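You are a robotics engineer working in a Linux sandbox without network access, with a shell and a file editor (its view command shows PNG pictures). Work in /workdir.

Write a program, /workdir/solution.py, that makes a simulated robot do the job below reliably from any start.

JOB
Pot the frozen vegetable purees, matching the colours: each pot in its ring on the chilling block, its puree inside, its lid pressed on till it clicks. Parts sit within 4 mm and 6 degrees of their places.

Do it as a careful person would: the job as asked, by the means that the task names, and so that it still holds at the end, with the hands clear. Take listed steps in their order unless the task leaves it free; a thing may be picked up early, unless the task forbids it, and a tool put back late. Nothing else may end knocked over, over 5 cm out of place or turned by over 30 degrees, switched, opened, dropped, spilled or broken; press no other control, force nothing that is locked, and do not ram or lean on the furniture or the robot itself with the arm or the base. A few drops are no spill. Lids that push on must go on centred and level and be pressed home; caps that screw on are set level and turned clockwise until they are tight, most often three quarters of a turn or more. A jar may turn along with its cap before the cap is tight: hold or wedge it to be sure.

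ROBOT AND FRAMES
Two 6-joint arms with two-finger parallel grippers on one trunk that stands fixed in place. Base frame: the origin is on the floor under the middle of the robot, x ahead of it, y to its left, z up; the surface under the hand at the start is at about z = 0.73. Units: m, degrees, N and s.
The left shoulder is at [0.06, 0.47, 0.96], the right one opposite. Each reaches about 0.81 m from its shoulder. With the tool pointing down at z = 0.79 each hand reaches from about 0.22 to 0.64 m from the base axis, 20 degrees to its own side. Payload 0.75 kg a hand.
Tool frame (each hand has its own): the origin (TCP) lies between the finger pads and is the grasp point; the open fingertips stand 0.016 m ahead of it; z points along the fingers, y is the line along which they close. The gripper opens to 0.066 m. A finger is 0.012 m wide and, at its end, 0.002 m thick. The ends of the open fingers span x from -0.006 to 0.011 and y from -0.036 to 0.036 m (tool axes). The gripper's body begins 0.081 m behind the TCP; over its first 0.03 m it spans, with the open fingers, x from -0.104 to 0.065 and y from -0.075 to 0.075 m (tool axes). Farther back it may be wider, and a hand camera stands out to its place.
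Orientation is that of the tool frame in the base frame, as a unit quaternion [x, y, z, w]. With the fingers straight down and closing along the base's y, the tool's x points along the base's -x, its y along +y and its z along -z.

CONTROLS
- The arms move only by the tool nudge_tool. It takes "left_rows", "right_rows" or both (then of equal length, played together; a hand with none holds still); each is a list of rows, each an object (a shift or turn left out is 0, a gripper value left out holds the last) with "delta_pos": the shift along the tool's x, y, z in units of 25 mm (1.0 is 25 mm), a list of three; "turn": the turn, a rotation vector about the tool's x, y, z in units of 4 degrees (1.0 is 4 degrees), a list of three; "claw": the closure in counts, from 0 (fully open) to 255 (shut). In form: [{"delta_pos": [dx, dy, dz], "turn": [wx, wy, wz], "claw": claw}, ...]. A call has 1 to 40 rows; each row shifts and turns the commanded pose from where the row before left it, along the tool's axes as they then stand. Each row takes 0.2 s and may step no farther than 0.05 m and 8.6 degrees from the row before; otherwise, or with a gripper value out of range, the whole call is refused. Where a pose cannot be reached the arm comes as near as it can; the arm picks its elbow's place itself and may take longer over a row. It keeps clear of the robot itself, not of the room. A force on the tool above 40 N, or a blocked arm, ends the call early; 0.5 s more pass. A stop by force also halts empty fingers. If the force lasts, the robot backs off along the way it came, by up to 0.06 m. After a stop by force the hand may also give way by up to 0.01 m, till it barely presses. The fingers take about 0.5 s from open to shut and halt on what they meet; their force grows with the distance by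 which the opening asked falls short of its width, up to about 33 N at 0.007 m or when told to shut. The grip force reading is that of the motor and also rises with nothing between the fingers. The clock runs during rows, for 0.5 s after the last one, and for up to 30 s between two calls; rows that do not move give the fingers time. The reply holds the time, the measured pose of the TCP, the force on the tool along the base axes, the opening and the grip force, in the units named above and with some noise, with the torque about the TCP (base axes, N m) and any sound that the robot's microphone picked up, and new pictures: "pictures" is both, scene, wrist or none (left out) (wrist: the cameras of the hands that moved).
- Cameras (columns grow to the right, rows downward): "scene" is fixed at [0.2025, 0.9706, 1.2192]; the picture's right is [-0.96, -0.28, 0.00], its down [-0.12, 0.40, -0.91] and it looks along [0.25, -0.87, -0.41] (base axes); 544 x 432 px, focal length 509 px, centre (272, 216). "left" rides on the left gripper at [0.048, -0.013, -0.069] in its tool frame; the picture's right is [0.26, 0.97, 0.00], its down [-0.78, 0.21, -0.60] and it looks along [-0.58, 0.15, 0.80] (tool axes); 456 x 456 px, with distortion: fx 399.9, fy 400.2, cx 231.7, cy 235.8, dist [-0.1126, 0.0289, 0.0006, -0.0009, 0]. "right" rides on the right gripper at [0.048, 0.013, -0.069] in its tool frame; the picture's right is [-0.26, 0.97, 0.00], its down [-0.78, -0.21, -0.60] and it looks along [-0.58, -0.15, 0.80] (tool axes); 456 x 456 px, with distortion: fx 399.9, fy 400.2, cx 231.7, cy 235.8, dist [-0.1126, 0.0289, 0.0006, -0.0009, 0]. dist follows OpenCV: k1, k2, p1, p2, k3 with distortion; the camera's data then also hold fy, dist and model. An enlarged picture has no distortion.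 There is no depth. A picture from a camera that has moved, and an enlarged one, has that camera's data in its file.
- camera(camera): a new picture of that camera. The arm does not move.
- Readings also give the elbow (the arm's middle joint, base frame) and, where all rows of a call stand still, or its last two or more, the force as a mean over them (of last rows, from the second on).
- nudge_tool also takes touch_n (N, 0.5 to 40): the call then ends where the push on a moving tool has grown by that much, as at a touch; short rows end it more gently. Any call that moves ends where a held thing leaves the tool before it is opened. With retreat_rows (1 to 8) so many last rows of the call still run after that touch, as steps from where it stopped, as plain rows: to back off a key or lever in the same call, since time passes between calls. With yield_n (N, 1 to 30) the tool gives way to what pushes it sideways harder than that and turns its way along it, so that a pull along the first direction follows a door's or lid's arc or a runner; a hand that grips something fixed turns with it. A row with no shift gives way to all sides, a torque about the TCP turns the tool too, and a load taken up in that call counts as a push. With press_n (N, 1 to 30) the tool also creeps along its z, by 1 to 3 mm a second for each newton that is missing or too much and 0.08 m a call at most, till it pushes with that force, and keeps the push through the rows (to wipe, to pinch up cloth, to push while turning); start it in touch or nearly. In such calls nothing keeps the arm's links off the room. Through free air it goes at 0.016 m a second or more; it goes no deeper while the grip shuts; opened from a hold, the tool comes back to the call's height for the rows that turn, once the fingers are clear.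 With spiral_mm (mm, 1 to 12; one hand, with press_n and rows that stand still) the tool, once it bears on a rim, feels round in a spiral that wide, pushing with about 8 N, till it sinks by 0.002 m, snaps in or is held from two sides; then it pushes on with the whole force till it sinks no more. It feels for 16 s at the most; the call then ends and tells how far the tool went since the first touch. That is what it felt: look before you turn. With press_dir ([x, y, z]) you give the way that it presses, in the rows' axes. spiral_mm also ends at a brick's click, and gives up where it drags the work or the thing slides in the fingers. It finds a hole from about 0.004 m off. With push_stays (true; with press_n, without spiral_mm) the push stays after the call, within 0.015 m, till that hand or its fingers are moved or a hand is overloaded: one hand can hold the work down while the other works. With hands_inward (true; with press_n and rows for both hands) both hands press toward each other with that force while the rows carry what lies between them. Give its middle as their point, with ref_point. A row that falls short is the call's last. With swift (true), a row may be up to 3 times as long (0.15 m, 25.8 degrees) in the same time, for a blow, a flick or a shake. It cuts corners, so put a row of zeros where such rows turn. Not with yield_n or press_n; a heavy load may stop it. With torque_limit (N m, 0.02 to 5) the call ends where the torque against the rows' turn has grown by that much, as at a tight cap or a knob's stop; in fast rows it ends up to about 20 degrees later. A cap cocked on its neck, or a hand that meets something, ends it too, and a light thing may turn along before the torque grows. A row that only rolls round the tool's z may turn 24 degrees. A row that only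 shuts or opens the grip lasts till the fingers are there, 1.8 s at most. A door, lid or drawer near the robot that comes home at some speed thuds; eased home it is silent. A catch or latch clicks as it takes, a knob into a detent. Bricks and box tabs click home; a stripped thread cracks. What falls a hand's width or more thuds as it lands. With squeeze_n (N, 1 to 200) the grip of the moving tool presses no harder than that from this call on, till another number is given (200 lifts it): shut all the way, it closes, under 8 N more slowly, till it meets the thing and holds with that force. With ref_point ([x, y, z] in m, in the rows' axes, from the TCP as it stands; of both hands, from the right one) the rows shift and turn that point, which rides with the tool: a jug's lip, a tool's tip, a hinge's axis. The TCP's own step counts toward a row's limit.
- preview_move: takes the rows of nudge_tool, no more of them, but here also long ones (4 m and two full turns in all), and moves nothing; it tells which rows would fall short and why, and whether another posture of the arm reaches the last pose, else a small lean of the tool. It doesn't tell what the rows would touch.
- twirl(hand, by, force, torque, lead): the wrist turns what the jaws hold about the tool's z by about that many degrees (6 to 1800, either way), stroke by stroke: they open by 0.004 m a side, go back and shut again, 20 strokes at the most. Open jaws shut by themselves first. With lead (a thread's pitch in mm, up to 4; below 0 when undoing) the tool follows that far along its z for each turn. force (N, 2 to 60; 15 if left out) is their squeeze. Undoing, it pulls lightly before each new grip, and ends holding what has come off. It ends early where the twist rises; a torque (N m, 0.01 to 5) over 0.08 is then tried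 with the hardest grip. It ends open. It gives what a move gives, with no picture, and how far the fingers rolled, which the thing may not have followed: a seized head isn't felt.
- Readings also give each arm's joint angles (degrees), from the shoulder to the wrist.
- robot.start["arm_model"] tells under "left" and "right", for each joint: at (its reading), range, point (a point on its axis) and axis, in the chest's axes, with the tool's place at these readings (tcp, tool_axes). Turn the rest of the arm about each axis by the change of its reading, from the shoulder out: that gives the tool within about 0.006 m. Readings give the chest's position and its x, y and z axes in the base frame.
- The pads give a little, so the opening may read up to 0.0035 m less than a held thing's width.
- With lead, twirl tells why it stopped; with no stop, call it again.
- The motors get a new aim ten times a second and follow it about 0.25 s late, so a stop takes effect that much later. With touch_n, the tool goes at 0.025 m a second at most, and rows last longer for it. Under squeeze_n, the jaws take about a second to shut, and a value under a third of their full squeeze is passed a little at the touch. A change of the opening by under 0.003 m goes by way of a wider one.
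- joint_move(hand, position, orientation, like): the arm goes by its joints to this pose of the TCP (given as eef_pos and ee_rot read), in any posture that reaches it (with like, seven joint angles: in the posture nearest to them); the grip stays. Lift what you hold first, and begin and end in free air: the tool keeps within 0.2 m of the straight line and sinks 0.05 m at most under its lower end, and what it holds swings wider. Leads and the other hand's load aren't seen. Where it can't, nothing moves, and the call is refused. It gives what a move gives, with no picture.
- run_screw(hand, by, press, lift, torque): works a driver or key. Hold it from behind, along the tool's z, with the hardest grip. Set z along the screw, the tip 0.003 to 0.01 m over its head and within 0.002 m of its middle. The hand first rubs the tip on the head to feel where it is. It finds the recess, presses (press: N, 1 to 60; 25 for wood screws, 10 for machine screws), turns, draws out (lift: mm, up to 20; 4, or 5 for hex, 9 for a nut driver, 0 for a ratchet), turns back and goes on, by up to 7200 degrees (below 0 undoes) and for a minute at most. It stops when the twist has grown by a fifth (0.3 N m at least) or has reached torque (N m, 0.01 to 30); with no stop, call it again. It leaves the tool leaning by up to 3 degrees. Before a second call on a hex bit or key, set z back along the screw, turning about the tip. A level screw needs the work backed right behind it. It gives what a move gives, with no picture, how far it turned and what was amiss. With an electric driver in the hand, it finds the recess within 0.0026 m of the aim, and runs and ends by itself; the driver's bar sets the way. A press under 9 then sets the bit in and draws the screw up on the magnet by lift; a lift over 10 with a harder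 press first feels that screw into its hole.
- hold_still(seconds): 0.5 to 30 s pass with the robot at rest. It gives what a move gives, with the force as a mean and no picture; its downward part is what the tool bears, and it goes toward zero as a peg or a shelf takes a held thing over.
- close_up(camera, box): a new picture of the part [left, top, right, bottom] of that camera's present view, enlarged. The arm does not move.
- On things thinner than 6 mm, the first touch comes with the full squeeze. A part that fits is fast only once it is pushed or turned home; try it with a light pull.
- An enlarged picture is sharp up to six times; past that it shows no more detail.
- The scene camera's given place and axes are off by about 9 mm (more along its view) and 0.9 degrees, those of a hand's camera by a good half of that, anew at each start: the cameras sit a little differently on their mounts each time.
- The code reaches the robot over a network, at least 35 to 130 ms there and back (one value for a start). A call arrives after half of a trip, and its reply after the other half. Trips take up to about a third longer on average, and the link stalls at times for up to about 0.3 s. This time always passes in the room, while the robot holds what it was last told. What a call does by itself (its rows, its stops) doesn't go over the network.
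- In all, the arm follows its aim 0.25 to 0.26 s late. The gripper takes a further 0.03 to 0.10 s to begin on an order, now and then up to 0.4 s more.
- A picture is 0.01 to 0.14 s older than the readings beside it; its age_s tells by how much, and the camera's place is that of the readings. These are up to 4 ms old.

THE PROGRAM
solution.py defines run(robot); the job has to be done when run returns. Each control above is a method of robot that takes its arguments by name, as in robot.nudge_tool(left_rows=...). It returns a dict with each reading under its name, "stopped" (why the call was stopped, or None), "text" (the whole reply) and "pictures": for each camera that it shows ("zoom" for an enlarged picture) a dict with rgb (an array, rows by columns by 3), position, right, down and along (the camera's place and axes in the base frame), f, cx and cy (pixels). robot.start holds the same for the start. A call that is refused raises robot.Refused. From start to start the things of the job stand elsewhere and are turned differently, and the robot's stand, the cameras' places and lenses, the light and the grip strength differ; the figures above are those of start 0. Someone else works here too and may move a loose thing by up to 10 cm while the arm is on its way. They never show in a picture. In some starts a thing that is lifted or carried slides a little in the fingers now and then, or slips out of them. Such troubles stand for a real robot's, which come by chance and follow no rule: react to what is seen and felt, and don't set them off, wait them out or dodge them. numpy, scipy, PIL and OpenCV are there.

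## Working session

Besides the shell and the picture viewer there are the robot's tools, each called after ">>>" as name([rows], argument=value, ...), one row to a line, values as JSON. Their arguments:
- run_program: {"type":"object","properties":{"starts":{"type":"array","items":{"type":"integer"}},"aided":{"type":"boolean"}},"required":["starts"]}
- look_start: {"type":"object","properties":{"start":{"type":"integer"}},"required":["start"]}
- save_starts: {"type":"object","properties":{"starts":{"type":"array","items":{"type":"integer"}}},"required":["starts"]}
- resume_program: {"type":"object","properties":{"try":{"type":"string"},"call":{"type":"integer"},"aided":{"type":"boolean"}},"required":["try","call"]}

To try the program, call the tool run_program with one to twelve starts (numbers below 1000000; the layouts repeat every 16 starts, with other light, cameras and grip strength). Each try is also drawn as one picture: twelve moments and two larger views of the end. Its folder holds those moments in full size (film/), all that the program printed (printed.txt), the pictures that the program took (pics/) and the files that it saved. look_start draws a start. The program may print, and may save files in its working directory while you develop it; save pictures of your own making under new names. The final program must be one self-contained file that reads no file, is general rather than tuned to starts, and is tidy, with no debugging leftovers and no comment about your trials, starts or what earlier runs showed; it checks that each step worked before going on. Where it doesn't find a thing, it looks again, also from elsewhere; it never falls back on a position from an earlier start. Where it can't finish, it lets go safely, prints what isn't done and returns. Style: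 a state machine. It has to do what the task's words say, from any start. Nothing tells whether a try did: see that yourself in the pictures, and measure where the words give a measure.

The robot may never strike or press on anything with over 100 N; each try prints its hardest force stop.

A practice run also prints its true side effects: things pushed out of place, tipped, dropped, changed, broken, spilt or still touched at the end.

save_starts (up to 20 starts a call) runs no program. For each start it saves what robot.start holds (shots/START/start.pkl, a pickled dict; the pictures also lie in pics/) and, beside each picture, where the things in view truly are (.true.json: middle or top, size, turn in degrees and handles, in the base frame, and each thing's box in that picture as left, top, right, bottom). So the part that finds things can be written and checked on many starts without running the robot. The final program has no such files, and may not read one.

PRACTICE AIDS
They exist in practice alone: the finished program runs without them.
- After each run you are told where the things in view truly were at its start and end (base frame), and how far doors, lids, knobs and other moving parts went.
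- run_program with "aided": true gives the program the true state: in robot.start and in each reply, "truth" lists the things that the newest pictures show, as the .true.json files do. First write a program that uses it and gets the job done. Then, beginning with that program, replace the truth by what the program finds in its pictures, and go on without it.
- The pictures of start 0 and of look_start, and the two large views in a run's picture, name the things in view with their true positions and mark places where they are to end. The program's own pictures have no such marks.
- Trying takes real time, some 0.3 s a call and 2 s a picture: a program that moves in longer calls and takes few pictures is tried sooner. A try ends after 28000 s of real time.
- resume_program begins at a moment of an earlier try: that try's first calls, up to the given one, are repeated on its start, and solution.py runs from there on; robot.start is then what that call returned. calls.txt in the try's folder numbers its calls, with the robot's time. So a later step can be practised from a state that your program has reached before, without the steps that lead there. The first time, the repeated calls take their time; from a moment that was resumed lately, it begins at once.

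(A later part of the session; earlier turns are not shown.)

```bash
cd /workdir; ls; ls src src_014 dev; wc -l src/*; cat build.sh
```

```text
__pycache__
build.sh
dev
m.py
mos.py
pics
runs
shots
snaps
solution.py
src
src_014
start0
tab.py
v
views
dev:
__pycache__
b_far.py
b_held.py
bench.py
blk.py
cal1.pkl
cal2.pkl
cal3.pkl
cal4.pkl
cal5.pkl
cal6.pkl
cal7.pkl
cal8.pkl
cover.py
dump.py
dyn.py
dyn2.py
dyn3.py
emod.py
exp.py
fing.py
fric.py
hand.py
kin.py
lib.py
logs.py
mkset.py
mounts.pkl
off.py
pnp.py
poses0.pkl
r_far.py
rec.py
replay.py
rows.pkl
show.py
snap.py
sol011.py
stiff.py
t_aim.py
t_bad.py
t_blk.py
t_cam.py
t_card.py
t_far.py
t_feat.py
t_floor.py
t_hand.py
t_hand2.py
t_lid.py
t_map.py
t_off.py
t_parts.py
t_plan.py
t_plan2.py
t_polar.py
t_press.py
t_ring.py
t_roll.py
t_rule.py
t_shape.py
t_surv.py
t_wall.py
x0.pkl
x_dyn.py
x_grasp.py
x_jit.py
x_lid.py
x_prev.py
x_roll.py
x_survey.py

src:
a_base.py
b_view.py
c_scene.py
d_hand.py
e_bench.py
f_plan.py
g_job.py

src_014:
a_base.py
b_view.py
c_scene.py
d_hand.py
e_bench.py
f_plan.py
g_job.py
  279 src/a_base.py
  215 src/b_view.py
  309 src/c_scene.py
  246 src/d_hand.py
  137 src/e_bench.py
  160 src/f_plan.py
  378 src/g_job.py
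 1724 total
#!/bin/bash
# build.sh            -> final file;  build.sh dev [extra.py] -> with recording (and another run())
cd /workdir; cat src/[a-z]_*.py > dev/lib.py
cp dev/lib.py solution.py; echo "def note(*a): pass" >> dev/lib.py
if [ "$1" = dev ]; then
  [ -n "$2" ] && cat "$2" >> solution.py
  cat dev/rec.py | sed 1d >> solution.py; echo "run = recorded(run)" >> solution.py
fi
python3 -m py_compile solution.py
```

```bash
cd /workdir; cat src/a_base.py src/b_view.py
```

```text
"""Pots six frozen purees: each pot in its ring, its puree inside, its lid pressed on.

The hands work leaning outward with their cameras on top, so that each camera looks down between
its fingers. Every part is found and measured as a solid of revolution fitted to picture edges.
A part that no single arm can both fetch and deliver is set down between the arms and taken anew.
Units are metres and radians; poses are (position, rotation matrix) pairs in the base frame.
"""
from collections import Counter, defaultdict
from contextlib import suppress
from copy import copy
from dataclasses import dataclass, field, replace
from enum import Enum, auto
from functools import cache
from itertools import product

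import cv2
import numpy as np
from scipy.optimize import linear_sum_assignment
from scipy.spatial.transform import Rotation

DEG = np.pi / 180
UP = np.array([0.0, 0.0, 1.0])

# ---------------------------------------------------------------- the work

TABLE_Z = 0.730
BOARD_Z = 0.739
BOARDS = [(np.array([0.533, y]), np.array([0.142, 0.140])) for y in (0.305, -0.305)]  # middle and half size
WALL_Y = -0.632
CARD_FOOT_X, CARD_HALF_WIDTH, CARD_LEAN = 0.683, 0.215, 27 * DEG
BLOCK_Z = 0.750
BLOCK_HALF = np.array([0.125, 0.085])
RING_CENTRES = np.array([[x, y, 0.0] for y in (0.0421, -0.0421) for x in (0.0823, 0.0, -0.0823)])
RING_OUTER, RING_INNER = 0.0345, 0.0276
COLOURS = ("red", "green", "orange", "purple", "white", "yellow")  # in the instruction card's order
HUES = {"red": 0.0, "orange": 23.0, "yellow": 47.0, "green": 100.0, "purple": 288.0}


@dataclass(frozen=True)
class Shape:
    """A solid of revolution; heights on it count from its underside."""
    name: str
    radius: float
    height: float
    profile: tuple      # (radius, height) of the circles whose hull it is, from the bottom up
    marks: tuple        # (radius, height) of the circles that show on its top
    cavity: tuple       # its radius and the heights of its mouth and its floor, if there is one
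    grip_height: float  # where the lowest corner of the fingertips goes
    entry_z: float      # z of its underside where it enters its seat,
    seat_z: float       # and where it then rests


POT = Shape("pot", 0.0255, 0.044, ((0.0235, 0.0), (0.0255, 0.003), (0.0255, 0.0425), (0.0245, 0.044)),
            marks=(), cavity=(0.02235, 0.044, 0.003), grip_height=0.028, entry_z=0.750, seat_z=0.736)
PUREE = Shape("puree", 0.0192, 0.031, ((0.017, 0.0), (0.0192, 0.005), (0.0192, 0.030), (0.0189, 0.031)),
              marks=((0.0189, 0.031),), cavity=(), grip_height=0.021, entry_z=0.780, seat_z=0.739)
LID = Shape("lid", 0.0287, 0.0155, ((0.0287, 0.0), (0.0287, 0.013), (0.027, 0.0155)),
            marks=((0.0194, 0.0155), (0.0210, 0.0155)), cavity=(0.0258, 0.0, 0.012),
            grip_height=0.005, entry_z=0.780, seat_z=0.770)
SHAPES = (POT, PUREE, LID)
FILLED_POT = replace(POT, marks=((0.02235, 0.044),), cavity=())

# ---------------------------------------------------------------- the robot

SHOULDERS = {"left": np.array([0.06, 0.47, 0.96]), "right": np.array([0.06, -0.47, 0.96])}
UPPER_ARM, FOREARM, HAND_LENGTH, ELBOW_BEND = 0.3059, 0.300, 0.1998, 11.31 * DEG
FULL_OPENING = 0.066
# The edge of one finger as its camera sees it, in tool axes, with y counted from the pad.
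FINGER_EDGE = np.array([[0.0144, 0.0171, -0.0189], [0.0075, 0.0016, 0.016], [0.0075, 0.0, 0.016],
                        [-0.0025, 0.0, 0.016], [-0.0185, 0.0044, -0.0289]])
FINGER_ROOT = np.array([[x, y, -0.050] for x in (0.028, -0.027) for y in (0.007, 0.028)])
FINGER_CORNER = np.array([-0.0025, 0.0, 0.016])
# Points on the open hand, in tool axes, each with the room it needs around it.
HAND_HULL = np.array([[x, side * y, z, room] for side in (1, -1) for xs, ys, z, room in (
    ((-0.005, 0.008), (0.035,), 0.016, 0.001),              # fingertips
    ((-0.012, 0.012), (0.036, 0.044), -0.006, 0.003),       # fingers
    ((-0.019, 0.015), (0.038, 0.051), -0.028, 0.003),
    ((-0.028, 0.028), (0.040, 0.061), -0.050, 0.005),
    ((-0.024, 0.033), (0.015, 0.045, 0.076), -0.075, 0.008),  # rail
    ((-0.104, -0.08, -0.055), (0.007, 0.022), -0.097, 0.010),  # housing
    ((-0.114,), (0.007, 0.022), -0.122, 0.010),
    ((0.066,), (0.022,), -0.075, 0.010),                    # camera
    ((-0.045, 0.045), (0.035,), -0.200, 0.010),             # wrist
) for x in xs for y in ys])
PLATFORM_X, PLATFORM_Z = 0.19, 0.85


# ---------------------------------------------------------------- geometry

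def unit(v):
    return v / np.linalg.norm(v, axis=-1, keepdims=True)


def rotation(vector):
    return cv2.Rodrigues(np.array(vector, float))[0]


def rotation_vector(matrix):
    return Rotation.from_matrix(matrix).as_rotvec()


def about_y(a):
    c, s = np.cos(a), np.sin(a)
    return np.array([[c, 0, s], [0, 1, 0], [-s, 0, c]])


def about_z(a):
    c, s = np.cos(a), np.sin(a)
    return np.array([[c, -s, 0], [s, c, 0], [0, 0, 1]])


def cross(a, b):
    return np.array([a[1] * b[2] - a[2] * b[1], a[2] * b[0] - a[0] * b[2], a[0] * b[1] - a[1] * b[0]])


def angle_between(a, b):
    return np.arctan2(np.linalg.norm(cross(a, b)), np.dot(a, b))


def swing(a, b):
    """The shortest rotation that takes direction a to direction b."""
    normal = cross(a, b) + [1e-12, 0, 0]
    return rotation(unit(normal) * angle_between(a, b))


def circle(radius, height=0.0, count=72):
    a = np.linspace(0, 2 * np.pi, count, endpoint=False)
    return np.column_stack([radius * np.cos(a), radius * np.sin(a), np.full(count, height)])


def flat_distance(a, b):
    return float(np.hypot(a[0] - b[0], a[1] - b[1]))


def raised(pose, rise, direction=UP):
    return pose[0] + rise * direction, pose[1]


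def leaning(heading, lean):
    """Tool axes for fingers that point down and, by `lean`, toward `heading`, with the camera on top."""
    return about_z(heading) @ about_y(-lean) @ np.diag([1.0, -1.0, -1.0])


def box_distance(points, middle, half):
    """How far points lie outside a level rectangle; below zero inside it."""
    beyond = np.abs(points[..., :2] - middle) - half
    return np.linalg.norm(np.maximum(beyond, 0), axis=-1) + np.minimum(beyond.max(axis=-1), 0)


def ground_under(place):
    return BOARD_Z if min(box_distance(place, *board) for board in BOARDS) < 0 else TABLE_Z


def card_distance(points):
    """How far points lie in front of the instruction card, or beside it."""
    ahead = CARD_FOOT_X + (points[..., 2] - TABLE_Z) * np.tan(CARD_LEAN) - points[..., 0]
    return np.maximum(ahead * np.cos(CARD_LEAN), np.abs(points[..., 1]) - CARD_HALF_WIDTH)


def wall_distance(points):
    return points[..., 1] - WALL_Y


def hull_at(pose):
    return HAND_HULL[:, :3] @ pose[1].T + pose[0]


# ---------------------------------------------------------------- kinematics

def bearing(side, point):
    offset = point - SHOULDERS[side]
    return np.arctan2(offset[1], offset[0])


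def chain(side, q):
    """The six joint axes, a point on each, and the tool's pose, at joint angles q."""
    waist = about_z(q[0])
    shoulder = SHOULDERS[side]
    elbow = shoulder + waist @ about_y(q[1] + ELBOW_BEND) @ UP * UPPER_ARM
    forearm = waist @ about_y(q[1] + q[2])
    wrist = elbow + forearm[:, 2] * FOREARM
    rolled = forearm @ about_z(q[3])
    tool = rolled @ about_y(q[4]) @ about_z(q[5])
    axes = np.array([UP, waist[:, 1], waist[:, 1], forearm[:, 2], rolled[:, 1], tool[:, 2]])
    return axes, np.array([shoulder, shoulder, elbow, wrist, wrist, wrist]), (wrist + HAND_LENGTH * tool[:, 2], tool)


def forward(side, q):
    return chain(side, q)[2]


def jacobian(side, q):
    axes, points, (tcp, _) = chain(side, q)
    return np.vstack([np.cross(axes, tcp - points).T, axes.T])


def arm_angles(out, up):
    """Shoulder and elbow angles that put the wrist so far out from and above the shoulder."""
    bend = np.arccos(np.clip((out ** 2 + up ** 2 - UPPER_ARM ** 2 - FOREARM ** 2) / (2 * UPPER_ARM * FOREARM), -1, 1))
    rise = np.arctan2(out, up) - np.arctan2(FOREARM * np.sin(bend), UPPER_ARM + FOREARM * np.cos(bend))
    return rise - ELBOW_BEND, bend + ELBOW_BEND


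def inverse(side, pose):
    """Joint angles for a pose; beyond reach, the arm is stretched toward it."""
    position, tool = pose
    wrist = position - HAND_LENGTH * tool[:, 2] - SHOULDERS[side]
    waist = np.arctan2(wrist[1], wrist[0])
    shoulder, elbow = arm_angles(np.hypot(wrist[0], wrist[1]), wrist[2])
    m = (about_z(waist) @ about_y(shoulder + elbow)).T @ tool
    return np.array([waist, shoulder, elbow, np.arctan2(m[1, 2], m[0, 2]),
                     np.arccos(np.clip(m[2, 2], -1, 1)), np.arctan2(m[2, 1], -m[2, 0])])


class Calibration:
    """Running estimate of where the block stands and of how both arms' readings differ from the truth.

    Each arm's error is linear in joint offsets, joint sag, and offsets of its hand and its base.
    """
    TERMS = 22
    UNMODELLED = np.diag(np.r_[[0.0004] * 3, [0.15 * DEG] * 3, [1e-6] * 3] ** 2)

    def __init__(self):
        self.forget()

    def forget(self):
        self.state = np.zeros(2 * self.TERMS + 3)
        self.spread = np.eye(len(self.state))

    @property
    def block(self):
        return self.state[-3:]

    def release_block(self, guess):
        """Forgets the block's place and starts again from a rough (x, y, yaw)."""
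        self.state[-3:] = guess
        self.spread[-3:], self.spread[:, -3:] = 0, 0
        self.spread[-3:, -3:] = np.diag([0.03 ** 2, 0.03 ** 2, (10 * DEG) ** 2])

    def loosen_block(self):
        """Allows for the block having been nudged."""
        self.spread[-3:, -3:] += np.diag([0.0006 ** 2, 0.0006 ** 2, (0.2 * DEG) ** 2])

    def sensitivity(self, side, reading):
        """The map from the state to the hand's shift, the hand's turn and the block's place."""
        position, tool = reading
        joints = jacobian(side, inverse(side, reading))
        eye, zero = np.eye(3), np.zeros((3, 3))
        terms = np.hstack([joints * [0.012, 0.012, 0.012, 0.035, 0.035, 0.035], (joints * joints[2])[:, 1:5] * 0.02,
                           np.vstack([tool * 0.002, zero]), np.vstack([zero, tool * 0.015]),
                           np.vstack([eye * 0.003, zero]),
                           np.vstack([np.cross(eye, position - SHOULDERS[side]).T, eye]) * 0.006])
        matrix = np.zeros((9, len(self.state)))
        first = 0 if side == "left" else self.TERMS
        matrix[:6, first:first + self.TERMS] = terms
        matrix[6:, -3:] = eye
        return matrix

    def expect(self, side, reading):
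        matrix = self.sensitivity(side, reading)
        return matrix @ self.state, matrix @ self.spread @ matrix.T + self.UNMODELLED

    def absorb(self, side, reading, fitted, fitted_spread):
        """Takes in a picture's fit that began from `expect`."""
        expected, spread = self.expect(side, reading)
        gain = np.linalg.solve(spread, self.sensitivity(side, reading) @ self.spread).T
        self.state = self.state + gain @ (fitted - expected)
        self.spread = self.spread - gain @ (spread - fitted_spread) @ gain.T

    def true_pose(self, side, reading):
        error = self.sensitivity(side, reading) @ self.state
        return reading[0] + error[:3], rotation(error[3:6]) @ reading[1]

    def reading_for(self, side, pose, rounds=3):
        reading = pose
        for _ in range(rounds):
            error = self.sensitivity(side, reading) @ self.state
            reading = pose[0] - error[:3], rotation(-error[3:6]) @ pose[1]
        return reading


# ---------------------------------------------------------------- pictures

class Lens:
    """Turns one camera's pictures into pinhole pictures."""
    MARGIN = 20

    def __init__(self, picture):
        height, width = picture["rgb"].shape[:2]
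        given = np.array([[picture["f"], 0, picture["cx"]], [0, picture.get("fy", picture["f"]), picture["cy"]], [0, 0, 1]])
        self.matrix = given + [[0, 0, self.MARGIN], [0, 0, self.MARGIN], [0, 0, 0]]
        size = (width + 2 * self.MARGIN, height + 2 * self.MARGIN)
        distortion = np.array(picture.get("dist", np.zeros(5)), float)
        self.maps = cv2.initUndistortRectifyMap(given, distortion, None, self.matrix, size, cv2.CV_32FC1)
        u, v = self.maps
        self.valid = ((u > 2) & (u < width - 3) & (v > 2) & (v < height - 3)).astype(np.uint8)

    def straighten(self, rgb):
        return cv2.remap(np.asarray(rgb, np.float32), *self.maps, cv2.INTER_LINEAR, borderMode=cv2.BORDER_REPLICATE)

    def pixels(self, points):
        """Pixels of points given in camera axes."""
        depth = np.maximum(points[..., 2:], 0.002)
        return points[..., :2] / depth * np.diag(self.matrix)[:2] + self.matrix[:2, 2]


def sample(image, pixels, interpolation=cv2.INTER_LINEAR):
    grid = np.asarray(pixels, np.float32)
    if grid.ndim == 2:
        return sample(image, grid[:, None], interpolation)[:, 0]
    return cv2.remap(image, grid, None, interpolation, borderMode=cv2.BORDER_CONSTANT)


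def opponent(rgb):
    """Brightness and two colour differences, the latter stressed since shadows hardly change them."""
    return cv2.transform(rgb, np.array([[0.33, 0.34, 0.33], [1.0, -1.0, 0.0], [0.5, 0.5, -1.0]], np.float32))


def finger_points(points, opening):
    """Points of one finger, for both fingers."""
    shifted = points + [0, opening / 2, 0]
    return shifted, shifted * [1, -1, 1]


class View:
    """A hand camera's picture, where it was taken from, and which of its pixels nothing hides."""

    def __init__(self, rgb, lens, mount, side, reading, pose, opening):
        self.lens, self.mount, self.side, self.reading, self.opening = lens, mount, side, reading, opening
        self.rgb = cv2.GaussianBlur(lens.straighten(rgb), (0, 0), 0.7)
        self.channels = opponent(self.rgb)
        self.set_pose(pose)
        self.clear = lens.valid.copy()
        for finger in finger_points(np.vstack([FINGER_EDGE, FINGER_ROOT]), opening):
            self.hide(finger @ pose[1].T + pose[0])
        steps = np.linalg.norm(self.channels[::3, 1:] - self.channels[::3, :-1], axis=2)
        self.grain = max(float(np.median(steps[self.clear[::3, 1:] > 0])), 0.5)

    def set_pose(self, pose):
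        self.pose = pose
        self.eye, self.axes = pose[0] + pose[1] @ self.mount[0], pose[1] @ self.mount[1]

    def pixels(self, points):
        return self.lens.pixels((points - self.eye) @ self.axes)

    def hide(self, points, margin=3):
        """Marks the convex body with these corners as being in the way."""
        ahead = points[(points - self.eye) @ self.axes[:, 2] > 0.002]
        if len(ahead) >= 3:
            hull = cv2.convexHull(np.clip(self.pixels(ahead), -2e4, 2e4).round().astype(np.int32))
            cv2.fillConvexPoly(self.clear, hull, 0)
            cv2.polylines(self.clear, [hull], True, 0, 2 * margin)

    def without(self, bodies):
        """A copy in which these convex bodies are hidden as well."""
        other = copy(self)
        other.clear = self.clear.copy()
        for points in bodies:
            other.hide(points)
        return other

    def shows(self, pixels):
        return sample(self.clear, pixels, cv2.INTER_NEAREST) > 0

    def colours(self, points):
        pixels = self.pixels(points)
        return sample(self.rgb, pixels)[self.shows(pixels)]

    def edges(self, pixels, normals, reach):
        """Offset along each normal of the clearest edge within `reach` pixels, and its strength in grains."""
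        offsets = np.arange(-reach - 1.0, reach + 1.01, 0.5)
        along = normals[:, ::-1] * [1, -1]
        line = pixels[:, None] + offsets[None, :, None] * normals[:, None]
        profile = sum(sample(self.channels, line + shift * along[:, None]) for shift in (-1.5, 0, 1.5)) / 3
        slope = np.linalg.norm(profile[:, 2:] - profile[:, :-2], axis=2)
        inner = slope[:, 1:-1]
        peaks = (inner >= slope[:, :-2]) & (inner > slope[:, 2:]) & self.shows(line[:, 2:-2])
        best = np.argmax(peaks * inner / (1 + (offsets[2:-2] / reach) ** 2), axis=1)
        rows = np.arange(len(best))
        before, top, after = slope[rows, best], slope[rows, best + 1], slope[rows, best + 2]
        found = offsets[best + 2] + 0.25 * (before - after) / np.minimum(before - 2 * top + after, -1e-6)
        return np.clip(found, -reach, reach), peaks[rows, best] * top / self.grain


CHANCE = 0.35  # how much an arbitrary point seems to lie on an edge


@dataclass
class Fit:
    values: np.ndarray
    spread: np.ndarray
    support: dict   # per curve: the share of its visible points that lie on an edge
    seen: dict      # per curve: the share of its points that are visible
    evidence: float  # how many more points lie on clear edges than chance would have it


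def fit_edges(views, curves, placement, prior, spread, reaches, start=None):
    """Adjusts parameters until a body's curves lie on picture edges.

    `placement(view, values)` gives the body's (rotation, shift) into camera axes, and
    `curves(view, rotation, shift)` its visible curves by name, each as (points, tangents) in body axes.
    """
    values = np.array(prior if start is None else start, float)
    stiffness = np.linalg.inv(spread)
    steps = np.eye(len(values)) * 1e-5
    information, support, seen, evidence = stiffness, {}, {}, 0.0

    def pixels_at(view, trial, points):
        turn, shift = placement(view, trial)
        return view.lens.pixels(points @ turn.T + shift)

    for reach in reaches:
        rows, gaps, weights, tally = [], [], [], {}
        for view in views:
            named = curves(view, *placement(view, values))
            names = np.concatenate([[name] * len(points) for name, (points, _) in named.items()])
            points, tangents = (np.vstack(part) for part in zip(*named.values()))
            pixels = pixels_at(view, values, points)
            visible = view.shows(pixels)
            on_edge = np.zeros(len(points), bool)
            if visible.any():
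                points, tangents, pixels = points[visible], tangents[visible], pixels[visible]
                normals = unit(pixels_at(view, values, points + 1e-5 * tangents) - pixels + 1e-12)[:, ::-1] * [1, -1]
                gap, strength = view.edges(pixels, normals, reach)
                rows.append(np.column_stack([((pixels_at(view, values + step, points) - pixels) * normals).sum(1) / 1e-5
                                             for step in steps]))
                gaps.append(gap)
                weights.append(strength ** 2 / (strength ** 2 + 4.0))
                on_edge[visible] = (strength > 1.5) & (np.abs(gap) < reach / 2)
            for name in named:
                mine = names == name
                tally[name] = tally.get(name, 0) + np.array([mine.sum(), visible[mine].sum(), on_edge[mine].sum()])
        support = {name: hits / max(shown, 1) for name, (_, shown, hits) in tally.items()}
        seen = {name: shown / max(total, 1) for name, (total, shown, _) in tally.items()}
        if not rows:
            break
        slope, gap, weight = np.vstack(rows), np.concatenate(gaps), np.concatenate(weights)
        evidence = float(np.sum(weight / (1 + (2 * gap / reach) ** 4) - CHANCE))
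        change = np.zeros(len(values))
        for width in (0.5, 0.3, 0.2):
            trust = weight / (1 + ((gap - slope @ change) / max(width * reach, 0.5)) ** 2)
            information = stiffness + slope.T @ (slope * trust[:, None])
            change = np.linalg.solve(information, slope.T @ (trust * gap) + stiffness @ (prior - values))
        values = values + change
    return Fit(values, np.linalg.inv(information), support, seen, evidence)


def polyline(corners, spacing):
    """Points and tangents along straight pieces, sparing the corners."""
    points, tangents = [], []
    for a, b in zip(corners[:-1], corners[1:]):
        count = int(np.linalg.norm(b - a) / spacing)
        points.append(a + np.outer((np.arange(count) + 0.5) / max(count, 1), b - a))
        tangents.append(np.tile(unit(b - a), (count, 1)))
    return np.vstack(points), np.vstack(tangents)


@cache
def round_curve(radius, height, spacing=0.002):
    points = circle(radius, height, round(2 * np.pi * radius / spacing))
    return points, np.cross(UP, points) / radius


def locate_camera(views, given):
    """The camera's true mount, from the outline of the fingers in pictures taken at one opening."""
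    fingers = [polyline(edge, 0.0012) for edge in finger_points(FINGER_EDGE, views[0].opening)]
    points, tangents = (np.vstack(part) for part in zip(*fingers))
    lens = views[0].lens
    bare = [copy(view) for view in views]
    for view in bare:
        view.clear = lens.valid
    pixels = lens.pixels((points - given[0]) @ given[1])
    outward = unit(lens.pixels((points + 1e-5 * tangents - given[0]) @ given[1]) - pixels)[:, ::-1] * [1, -1]
    outward[len(points) // 2:] *= -1
    outward *= -np.sign(outward[len(points) // 2 - 1, 0])
    light = cv2.GaussianBlur(np.log(np.mean([view.rgb.max(2) for view in views], axis=0) + 15), (0, 0), 2)
    across, deep = np.arange(-0.016, 0.0161, 0.001), np.arange(-0.030, 0.0301, 0.002)
    best = (-np.inf, None)
    for depth in deep:
        shifts = np.array(list(product(across, across, [depth])))
        trial = lens.pixels(((points - given[0]) @ given[1])[None] - shifts[:, None])
        outside, inside = trial + 4 * outward, trial - 4 * outward
        shown = sample(lens.valid, outside, cv2.INTER_NEAREST) * sample(lens.valid, inside, cv2.INTER_NEAREST)
        score = (np.clip(sample(light, outside) - sample(light, inside), -0.6, 0.6) * shown).sum(1)
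        if score.max() > best[0]:
            best = score.max(), given[1] @ shifts[score.argmax()]

    def placement(_, values):
        axes = rotation(values[3:]) @ given[1]
        return axes.T, -axes.T @ (given[0] + values[:3])

    fit = fit_edges(bare, lambda *_: {"fingers": (points, tangents)}, placement, np.zeros(6),
                    np.diag([0.01 ** 2] * 3 + [(0.3 * DEG) ** 2] * 3), (8, 5, 3, 2, 2), np.r_[best[1], 0, 0, 0])
    return (given[0] + fit.values[:3], rotation(fit.values[3:]) @ given[1]), fit.support["fingers"]
```

```bash
cd /workdir; cat src/c_scene.py
```

```text
# ---------------------------------------------------------------- the parts

@dataclass(eq=False)
class Part:
    shape: Shape
    middle: np.ndarray
    axis: np.ndarray = field(default_factory=UP.copy)
    colour: str = ""

    @property
    def name(self):
        return f"{self.colour} {self.shape.name}"

    @property
    def foot(self):
        return self.middle - self.axis * self.shape.height / 2

    @property
    def top(self):
        return self.middle + self.axis * self.shape.height / 2

    @property
    def tilt(self):
        return angle_between(self.axis, UP)

    @property
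    def face(self):
        """The middle of its upper end or, the more it lies on its side, its own middle."""
        return self.middle + self.axis * self.axis[2] * self.shape.height / 2

    def tipped(self, axis):
        """The part with another axis and its face where it is."""
        return replace(self, axis=axis, middle=self.face - axis * axis[2] * self.shape.height / 2)

    def points(self, local):
        return local @ swing(UP, self.axis).T + self.foot

    def body(self, margin=0.0):
        radius = self.shape.radius + margin
        return self.points(np.vstack([circle(radius, -margin, 24), circle(radius, self.shape.height + margin, 24)]))

    def moved(self, pose):
        """The part as a frame with this pose carries it."""
        return replace(self, middle=pose[0] + pose[1] @ self.middle, axis=pose[1] @ self.axis)

    def relative_to(self, pose):
        return self.moved((-pose[1].T @ pose[0], pose[1].T))


def joined(pieces):
    return tuple(np.vstack(part) for part in zip(*pieces))


def shape_curves(shape, eye):
    """A shape's outline, its marks and the edges of its cavity, as seen from a place in its own frame."""
    distance, azimuth = np.hypot(eye[0], eye[1]), np.arctan2(eye[1], eye[0])
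    corners = np.array([(0.0, 0.0), *shape.profile, (0.0, shape.profile[-1][1])])
    normals = np.diff(corners, axis=0)[:, ::-1] * [1, -1]

    def facing(points, radius):
        """Which of the shape's surfaces face the eye, at the azimuth of each point."""
        out = points[:, :2] @ eye[:2] / radius
        return (out[:, None] - corners[:-1, 0]) * normals[:, 0] + (eye[2] - corners[:-1, 1]) * normals[:, 1] > 0

    def arc(radius, height, keep):
        points, tangents = round_curve(radius, height)
        kept = keep(points)
        return points[kept], tangents[kept]

    pieces = [arc(radius, height, lambda points: np.diff(facing(points, radius))[:, k])
              for k, (radius, height) in enumerate(shape.profile)]
    if distance > shape.radius:
        low, high = (f(height for radius, height in shape.profile if radius == shape.radius) for f in (min, max))
        steepness = distance / np.linalg.norm(eye)
        for sign in (1, -1):
            side = about_z(azimuth + sign * np.arccos(shape.radius / distance))[:, 0] * shape.radius
            pieces.append(polyline([side + UP * low, side + UP * high], 0.002 / steepness))
    curves = {"outline": joined(pieces)}
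    if shape.marks and eye[2] > shape.height + 0.2 * distance:
        curves["mark"] = joined(round_curve(*mark, 0.002 * len(shape.marks)) for mark in shape.marks)
        if shape is PUREE:  # the edge of its top is a mark only where it is not the outline
            curves["mark"] = arc(*shape.marks[0], lambda points: points[:, :2] @ eye[:2] > shape.radius ** 2)
    if shape.cavity:
        radius, mouth, floor = shape.cavity
        if (eye[2] - mouth) * np.sign(mouth - floor) > 0.2 * distance:
            share = (mouth - floor) / (eye[2] - floor)
            curves["mark"] = round_curve(radius, mouth)
            curves["floor"] = arc(radius, floor, lambda points: np.linalg.norm(
                (points + share * (eye - points))[:, :2], axis=1) < radius - 0.0015)
    return {name: curve for name, curve in curves.items() if len(curve[0]) > 12}


@dataclass
class Sighting:
    part: Part
    fit: Fit
    costs: np.ndarray = None  # how badly each of COLOURS suits it

    @property
    def quality(self):
        """How convincingly the shape shows in the picture, from 0 to 1."""
        support, seen = self.fit.support, self.fit.seen
        return float(np.mean([support[name] for name in support if seen[name] > 0.3] or [0.0])
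                     * min(1.0, 0.4 + seen["outline"]))


FINE_REACHES = (0.002, 0.0015, 0.001, 0.001, 0.0007)


def fit_part(view, guess, shift_spread, tilt_spread):
    """The part near `guess` that best explains a picture."""
    frame = swing(UP, guess.axis)

    def part_at(values):
        return frame @ rotation([values[3], values[4], 0.0]), guess.middle + values[:3]

    def placement(_, values):
        turn, middle = part_at(values)
        return view.axes.T @ turn, view.axes.T @ (middle - turn[:, 2] * guess.shape.height / 2 - view.eye)

    scale = view.lens.matrix[0, 0] / np.linalg.norm(guess.face - view.eye)
    spread = np.diag(np.array([shift_spread] * 3 + [tilt_spread] * 2) ** 2)
    fit = fit_edges([view], lambda _, turn, shift: shape_curves(guess.shape, -turn.T @ shift), placement,
                    np.zeros(5), spread, [max(2, round(reach * scale)) for reach in FINE_REACHES])
    turn, middle = part_at(fit.values)
    return Sighting(replace(guess, middle=middle, axis=turn[:, 2]), fit)


def tint(colours):
    """Hue in degrees and saturation of the more vivid of these pixels; glare and shade count little."""
    chroma = colours.max(1) - colours.min(1)
    vividness = chroma / (colours.max(1) + 25)
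    mean = colours[vividness >= np.quantile(vividness, 0.6)].mean(0)
    hue, saturation, _ = cv2.cvtColor(mean.astype(np.float32)[None, None], cv2.COLOR_RGB2HSV)[0, 0]
    return float(hue), float(saturation)


def colour_costs(colours):
    """How badly each of COLOURS suits these pixels."""
    hue, saturation = tint(colours)
    costs = []
    for colour in COLOURS:
        if colour == "white":
            warmth = np.cos((hue - 40) * DEG) > 0.7
            costs.append((max(saturation - 0.2 * warmth, 0) / 0.12) ** 2)
        else:
            miss = (hue - HUES[colour] + 180) % 360 - 180
            width, least = (30, 0.3) if colour in ("green", "purple") else (9, 0.55)
            costs.append((miss / width) ** 2 + (max(least - saturation, 0) / 0.15) ** 2)
    return np.minimum(costs, 25)


def skin(view, part):
    """Colours of the pixels that show the part."""
    shape = part.shape
    radii = shape.radius * np.array([0.8, 0.94] if shape is POT else [0.3, 0.6, 0.8, 0.9])
    return view.colours(part.points(np.vstack([circle(radius, shape.height * (1 + part.axis[2]) / 2, 36) for radius in radii])))


class Plan:
    """A picture redrawn as a level plane seen from above, for finding circles and parts."""
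    PIXEL = 0.001

    def __init__(self, view, height, middle=None, reach=None):
        if middle is None:
            drop = view.eye[2] - height
            middle, reach = view.eye + view.axes[:, 2] * drop / max(-view.axes[2, 2], 0.5), min(0.04 + 0.75 * drop, 0.3)
        self.eye, self.height, self.corner = view.eye, height, middle[:2] - reach
        count = int(2 * reach / self.PIXEL)
        pixels = view.pixels(self.places(np.moveaxis(np.indices((count, count)), 0, -1)))
        self.shown = cv2.erode(view.shows(pixels).astype(np.float32), np.ones((5, 5)))
        image = cv2.GaussianBlur(sample(view.channels, pixels), (0, 0), 0.8)
        along_x, along_y = (cv2.Sobel(image, cv2.CV_32F, *order, scale=0.125) for order in ((0, 1), (1, 0)))
        weight = self.shown / ((along_x ** 2 + along_y ** 2).sum(2) + (1.5 * view.grain) ** 2)
        self.field = ((along_x + 1j * along_y) ** 2).sum(2) * weight  # each edge's normal, at twice its angle

    def places(self, cells):
        flat = self.corner + cells * self.PIXEL
        return np.concatenate([flat, np.full(flat.shape[:-1] + (1,), self.height)], axis=-1)

    def cells(self, points):
        rays = points - self.eye
        return (self.eye[:2] + rays[..., :2] * (self.height - self.eye[2]) / rays[..., 2:] - self.corner) / self.PIXEL

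    def circles(self, radius, width=0.001):
        """For each cell, how well edges follow a circle around it, from -1 to 1."""
        half = int((radius + 3 * width) / self.PIXEL)
        x, y = (np.indices((2 * half + 1,) * 2) - half) * self.PIXEL
        ring = np.exp(-0.5 * ((np.hypot(x, y) - radius) / width) ** 2).astype(np.float32)
        ring /= ring.sum()
        double = 2 * np.arctan2(y, x)
        match = sum(cv2.filter2D(part, -1, ring * wave(double).astype(np.float32), borderType=cv2.BORDER_CONSTANT)
                    for part, wave in ((self.field.real, np.cos), (self.field.imag, np.sin)))
        return match / np.maximum(cv2.filter2D(self.shown, -1, ring, borderType=cv2.BORDER_CONSTANT), 0.7)

    def peaks(self, score, least, apart):
        """The places where a score is highest, each with that score, best first."""
        crest = cv2.dilate(score, np.ones((2 * int(apart / self.PIXEL) + 1,) * 2))
        cells = np.argwhere((score >= crest) & (score > least))
        return sorted(zip(self.places(cells), score[tuple(cells.T)]), key=lambda peak: -peak[1])

    def slide(self, part, within):
        """The part slid to where its curves follow edges best, and how many points' worth of them do."""
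        frame = swing(UP, part.axis)
        points, tangents = (piece @ frame.T for piece in joined(shape_curves(part.shape, (self.eye - part.foot) @ frame).values()))
        cells = self.cells(part.foot + points)
        along = unit(self.cells(part.foot + points + 1e-5 * tangents) - cells + 1e-12) @ [1, -1j]
        span = int(within / self.PIXEL)
        shifts = np.argwhere(np.hypot(*np.indices((2 * span + 1,) * 2) - span) <= span) - span
        rows, columns = np.clip(cells.round().astype(int) + shifts[:, None], 0, len(self.field) - 1).transpose(2, 0, 1)
        score = -(self.field[rows, columns] @ along ** 2).real - 0.2 * len(points)
        return score.max(), replace(part, middle=part.middle + np.r_[shifts[score.argmax()] * self.PIXEL, 0])


def tippings(part):
    """The part leaning in every direction, in steps that move its far end by about 5 mm."""
    fan = [circle(np.sin(tilt), np.cos(tilt), int(2 * np.pi * tilt * part.shape.height / 0.005) + 2)
           for tilt in (11 * DEG, 18 * DEG)]
    return [part.tipped(axis) for axis in np.vstack(fan) @ swing(UP, part.axis).T]


def best_fit(view, starts, tilt_spread):
    return max((fit_part(view, part, 0.006, tilt_spread) for part in starts), key=lambda sighting: sighting.fit.evidence)


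def find_part(view, guess, within, may_tip=True, least=0.5):
    """The best sighting of a part whose face is within some distance of the guess's, if there is a fair one.

    The part keeps the guess's axis unless it may tip and shows clearly better that way.
    """
    plan = Plan(view, guess.face[2], guess.face, within + 2.6 * guess.shape.radius)
    best = best_fit(view, [plan.slide(guess, within)[1]], 0.5 * DEG)
    if may_tip:
        slid = sorted((plan.slide(part, within) for part in tippings(guess)), key=lambda item: -item[0])
        tipped = best_fit(view, [best.part, slid[0][1], slid[1][1]], 6 * DEG)
        best.gain = tipped.fit.evidence - best.fit.evidence; tipped.gain = best.gain; tipped.level = best
        if tipped.fit.evidence > best.fit.evidence + MARGIN:
            best = tipped
    return best if best.quality > least else None

MARGIN = 0

def spot_parts(view, ground_z, possible):
    """Everything in a picture that looks like a part standing or leaning at a `possible` place."""
    plan = Plan(view, ground_z + 0.03)
    scales = {shape: (view.eye[2] - plan.height) / (view.eye[2] - ground_z - shape.height) for shape in SHAPES}
    faces = [peak for shape in SHAPES for peak in plan.peaks(plan.circles(shape.radius * scales[shape], 0.0012), 0.65, 0.015)]
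    sightings = []
    for place, _ in sorted(faces, key=lambda peak: -peak[1]):
        guesses = [Part(shape, view.eye + (place - view.eye) / scales[shape] - UP * shape.height / 2, up * UP)
                   for shape, up in ((POT, 1), (PUREE, 1), (LID, 1), (LID, -1))]
        if not possible(guesses[0].middle) or any(flat_distance(s.part.middle, guesses[1].middle) < 0.03 for s in sightings):
            continue
        found = [find_part(view, guess, 0.011, least=0.55) for guess in guesses]
        found = [s for s in found if s and s.fit.evidence > 30 and abs(s.part.body()[:, 2].min() - ground_z) < 0.014]
        for sighting in found:
            colours = skin(view, sighting.part)
            if len(colours) > 30:
                sighting.costs = colour_costs(colours); sighting.round = _; sightings.append(sighting)
    return sightings


def one_each(sightings):
    """Merges the sightings of each thing into the one that shows best, with the colour that all speak for."""
    groups = []
    for sighting in sorted(sightings, key=lambda s: -s.fit.evidence):
        group = next((g for g in groups if flat_distance(g[0].part.middle, sighting.part.middle) < 0.035), None)
        if group:
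            group.append(sighting)
        else:
            groups.append([sighting])
    return [replace(group[0], costs=np.mean([s.costs for s in group if s.part.shape is group[0].part.shape], axis=0))
            for group in groups]


# ---------------------------------------------------------------- the block

def on_block(block, points):
    return points @ about_z(block[2]).T + [block[0], block[1], BLOCK_Z]


def spot_block(view):
    """A rough (x, y, yaw) of the block in this picture, and how well its six rings show."""
    plan = Plan(view, BLOCK_Z)
    rings = cv2.dilate(plan.circles(RING_OUTER, 0.0015) + plan.circles(RING_INNER, 0.0015), np.ones((5, 5)))[::2, ::2]
    padded, count = np.pad(rings, 50), len(rings)
    best = (-np.inf, None)
    for yaw in np.arange(0, 180, 1.5) * DEG:
        cells = 50 + np.round(RING_CENTRES @ about_z(yaw).T / (2 * plan.PIXEL)).astype(int)
        total = sum(padded[i:i + count, j:j + count] for i, j, _ in cells) / 12
        if total.max() > best[0]:
            best = total.max(), np.r_[plan.places(2 * np.array(np.unravel_index(total.argmax(), total.shape)))[:2], yaw]
    return best[1], best[0]


def fit_block(view, expected, spread, reaches, start=None):
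    """Fits the error of the hand's reading and the block's place, as Calibration orders them."""
    rings = [(points + centre, tangents) for centre in RING_CENTRES
             for points, tangents in (round_curve(RING_OUTER, 0.0, 0.0055), round_curve(RING_INNER, 0.0, 0.0055))]
    curves = {"rings": joined(rings)}

    def placement(_, values):
        position, tool = view.reading[0] + values[:3], rotation(values[3:6]) @ view.reading[1]
        eye, axes = position + tool @ view.mount[0], tool @ view.mount[1]
        return axes.T @ about_z(values[8]), axes.T @ (on_block(values[6:], np.zeros(3)) - eye)

    return fit_edges([view], lambda *_: curves, placement, expected, spread, reaches, start)
```

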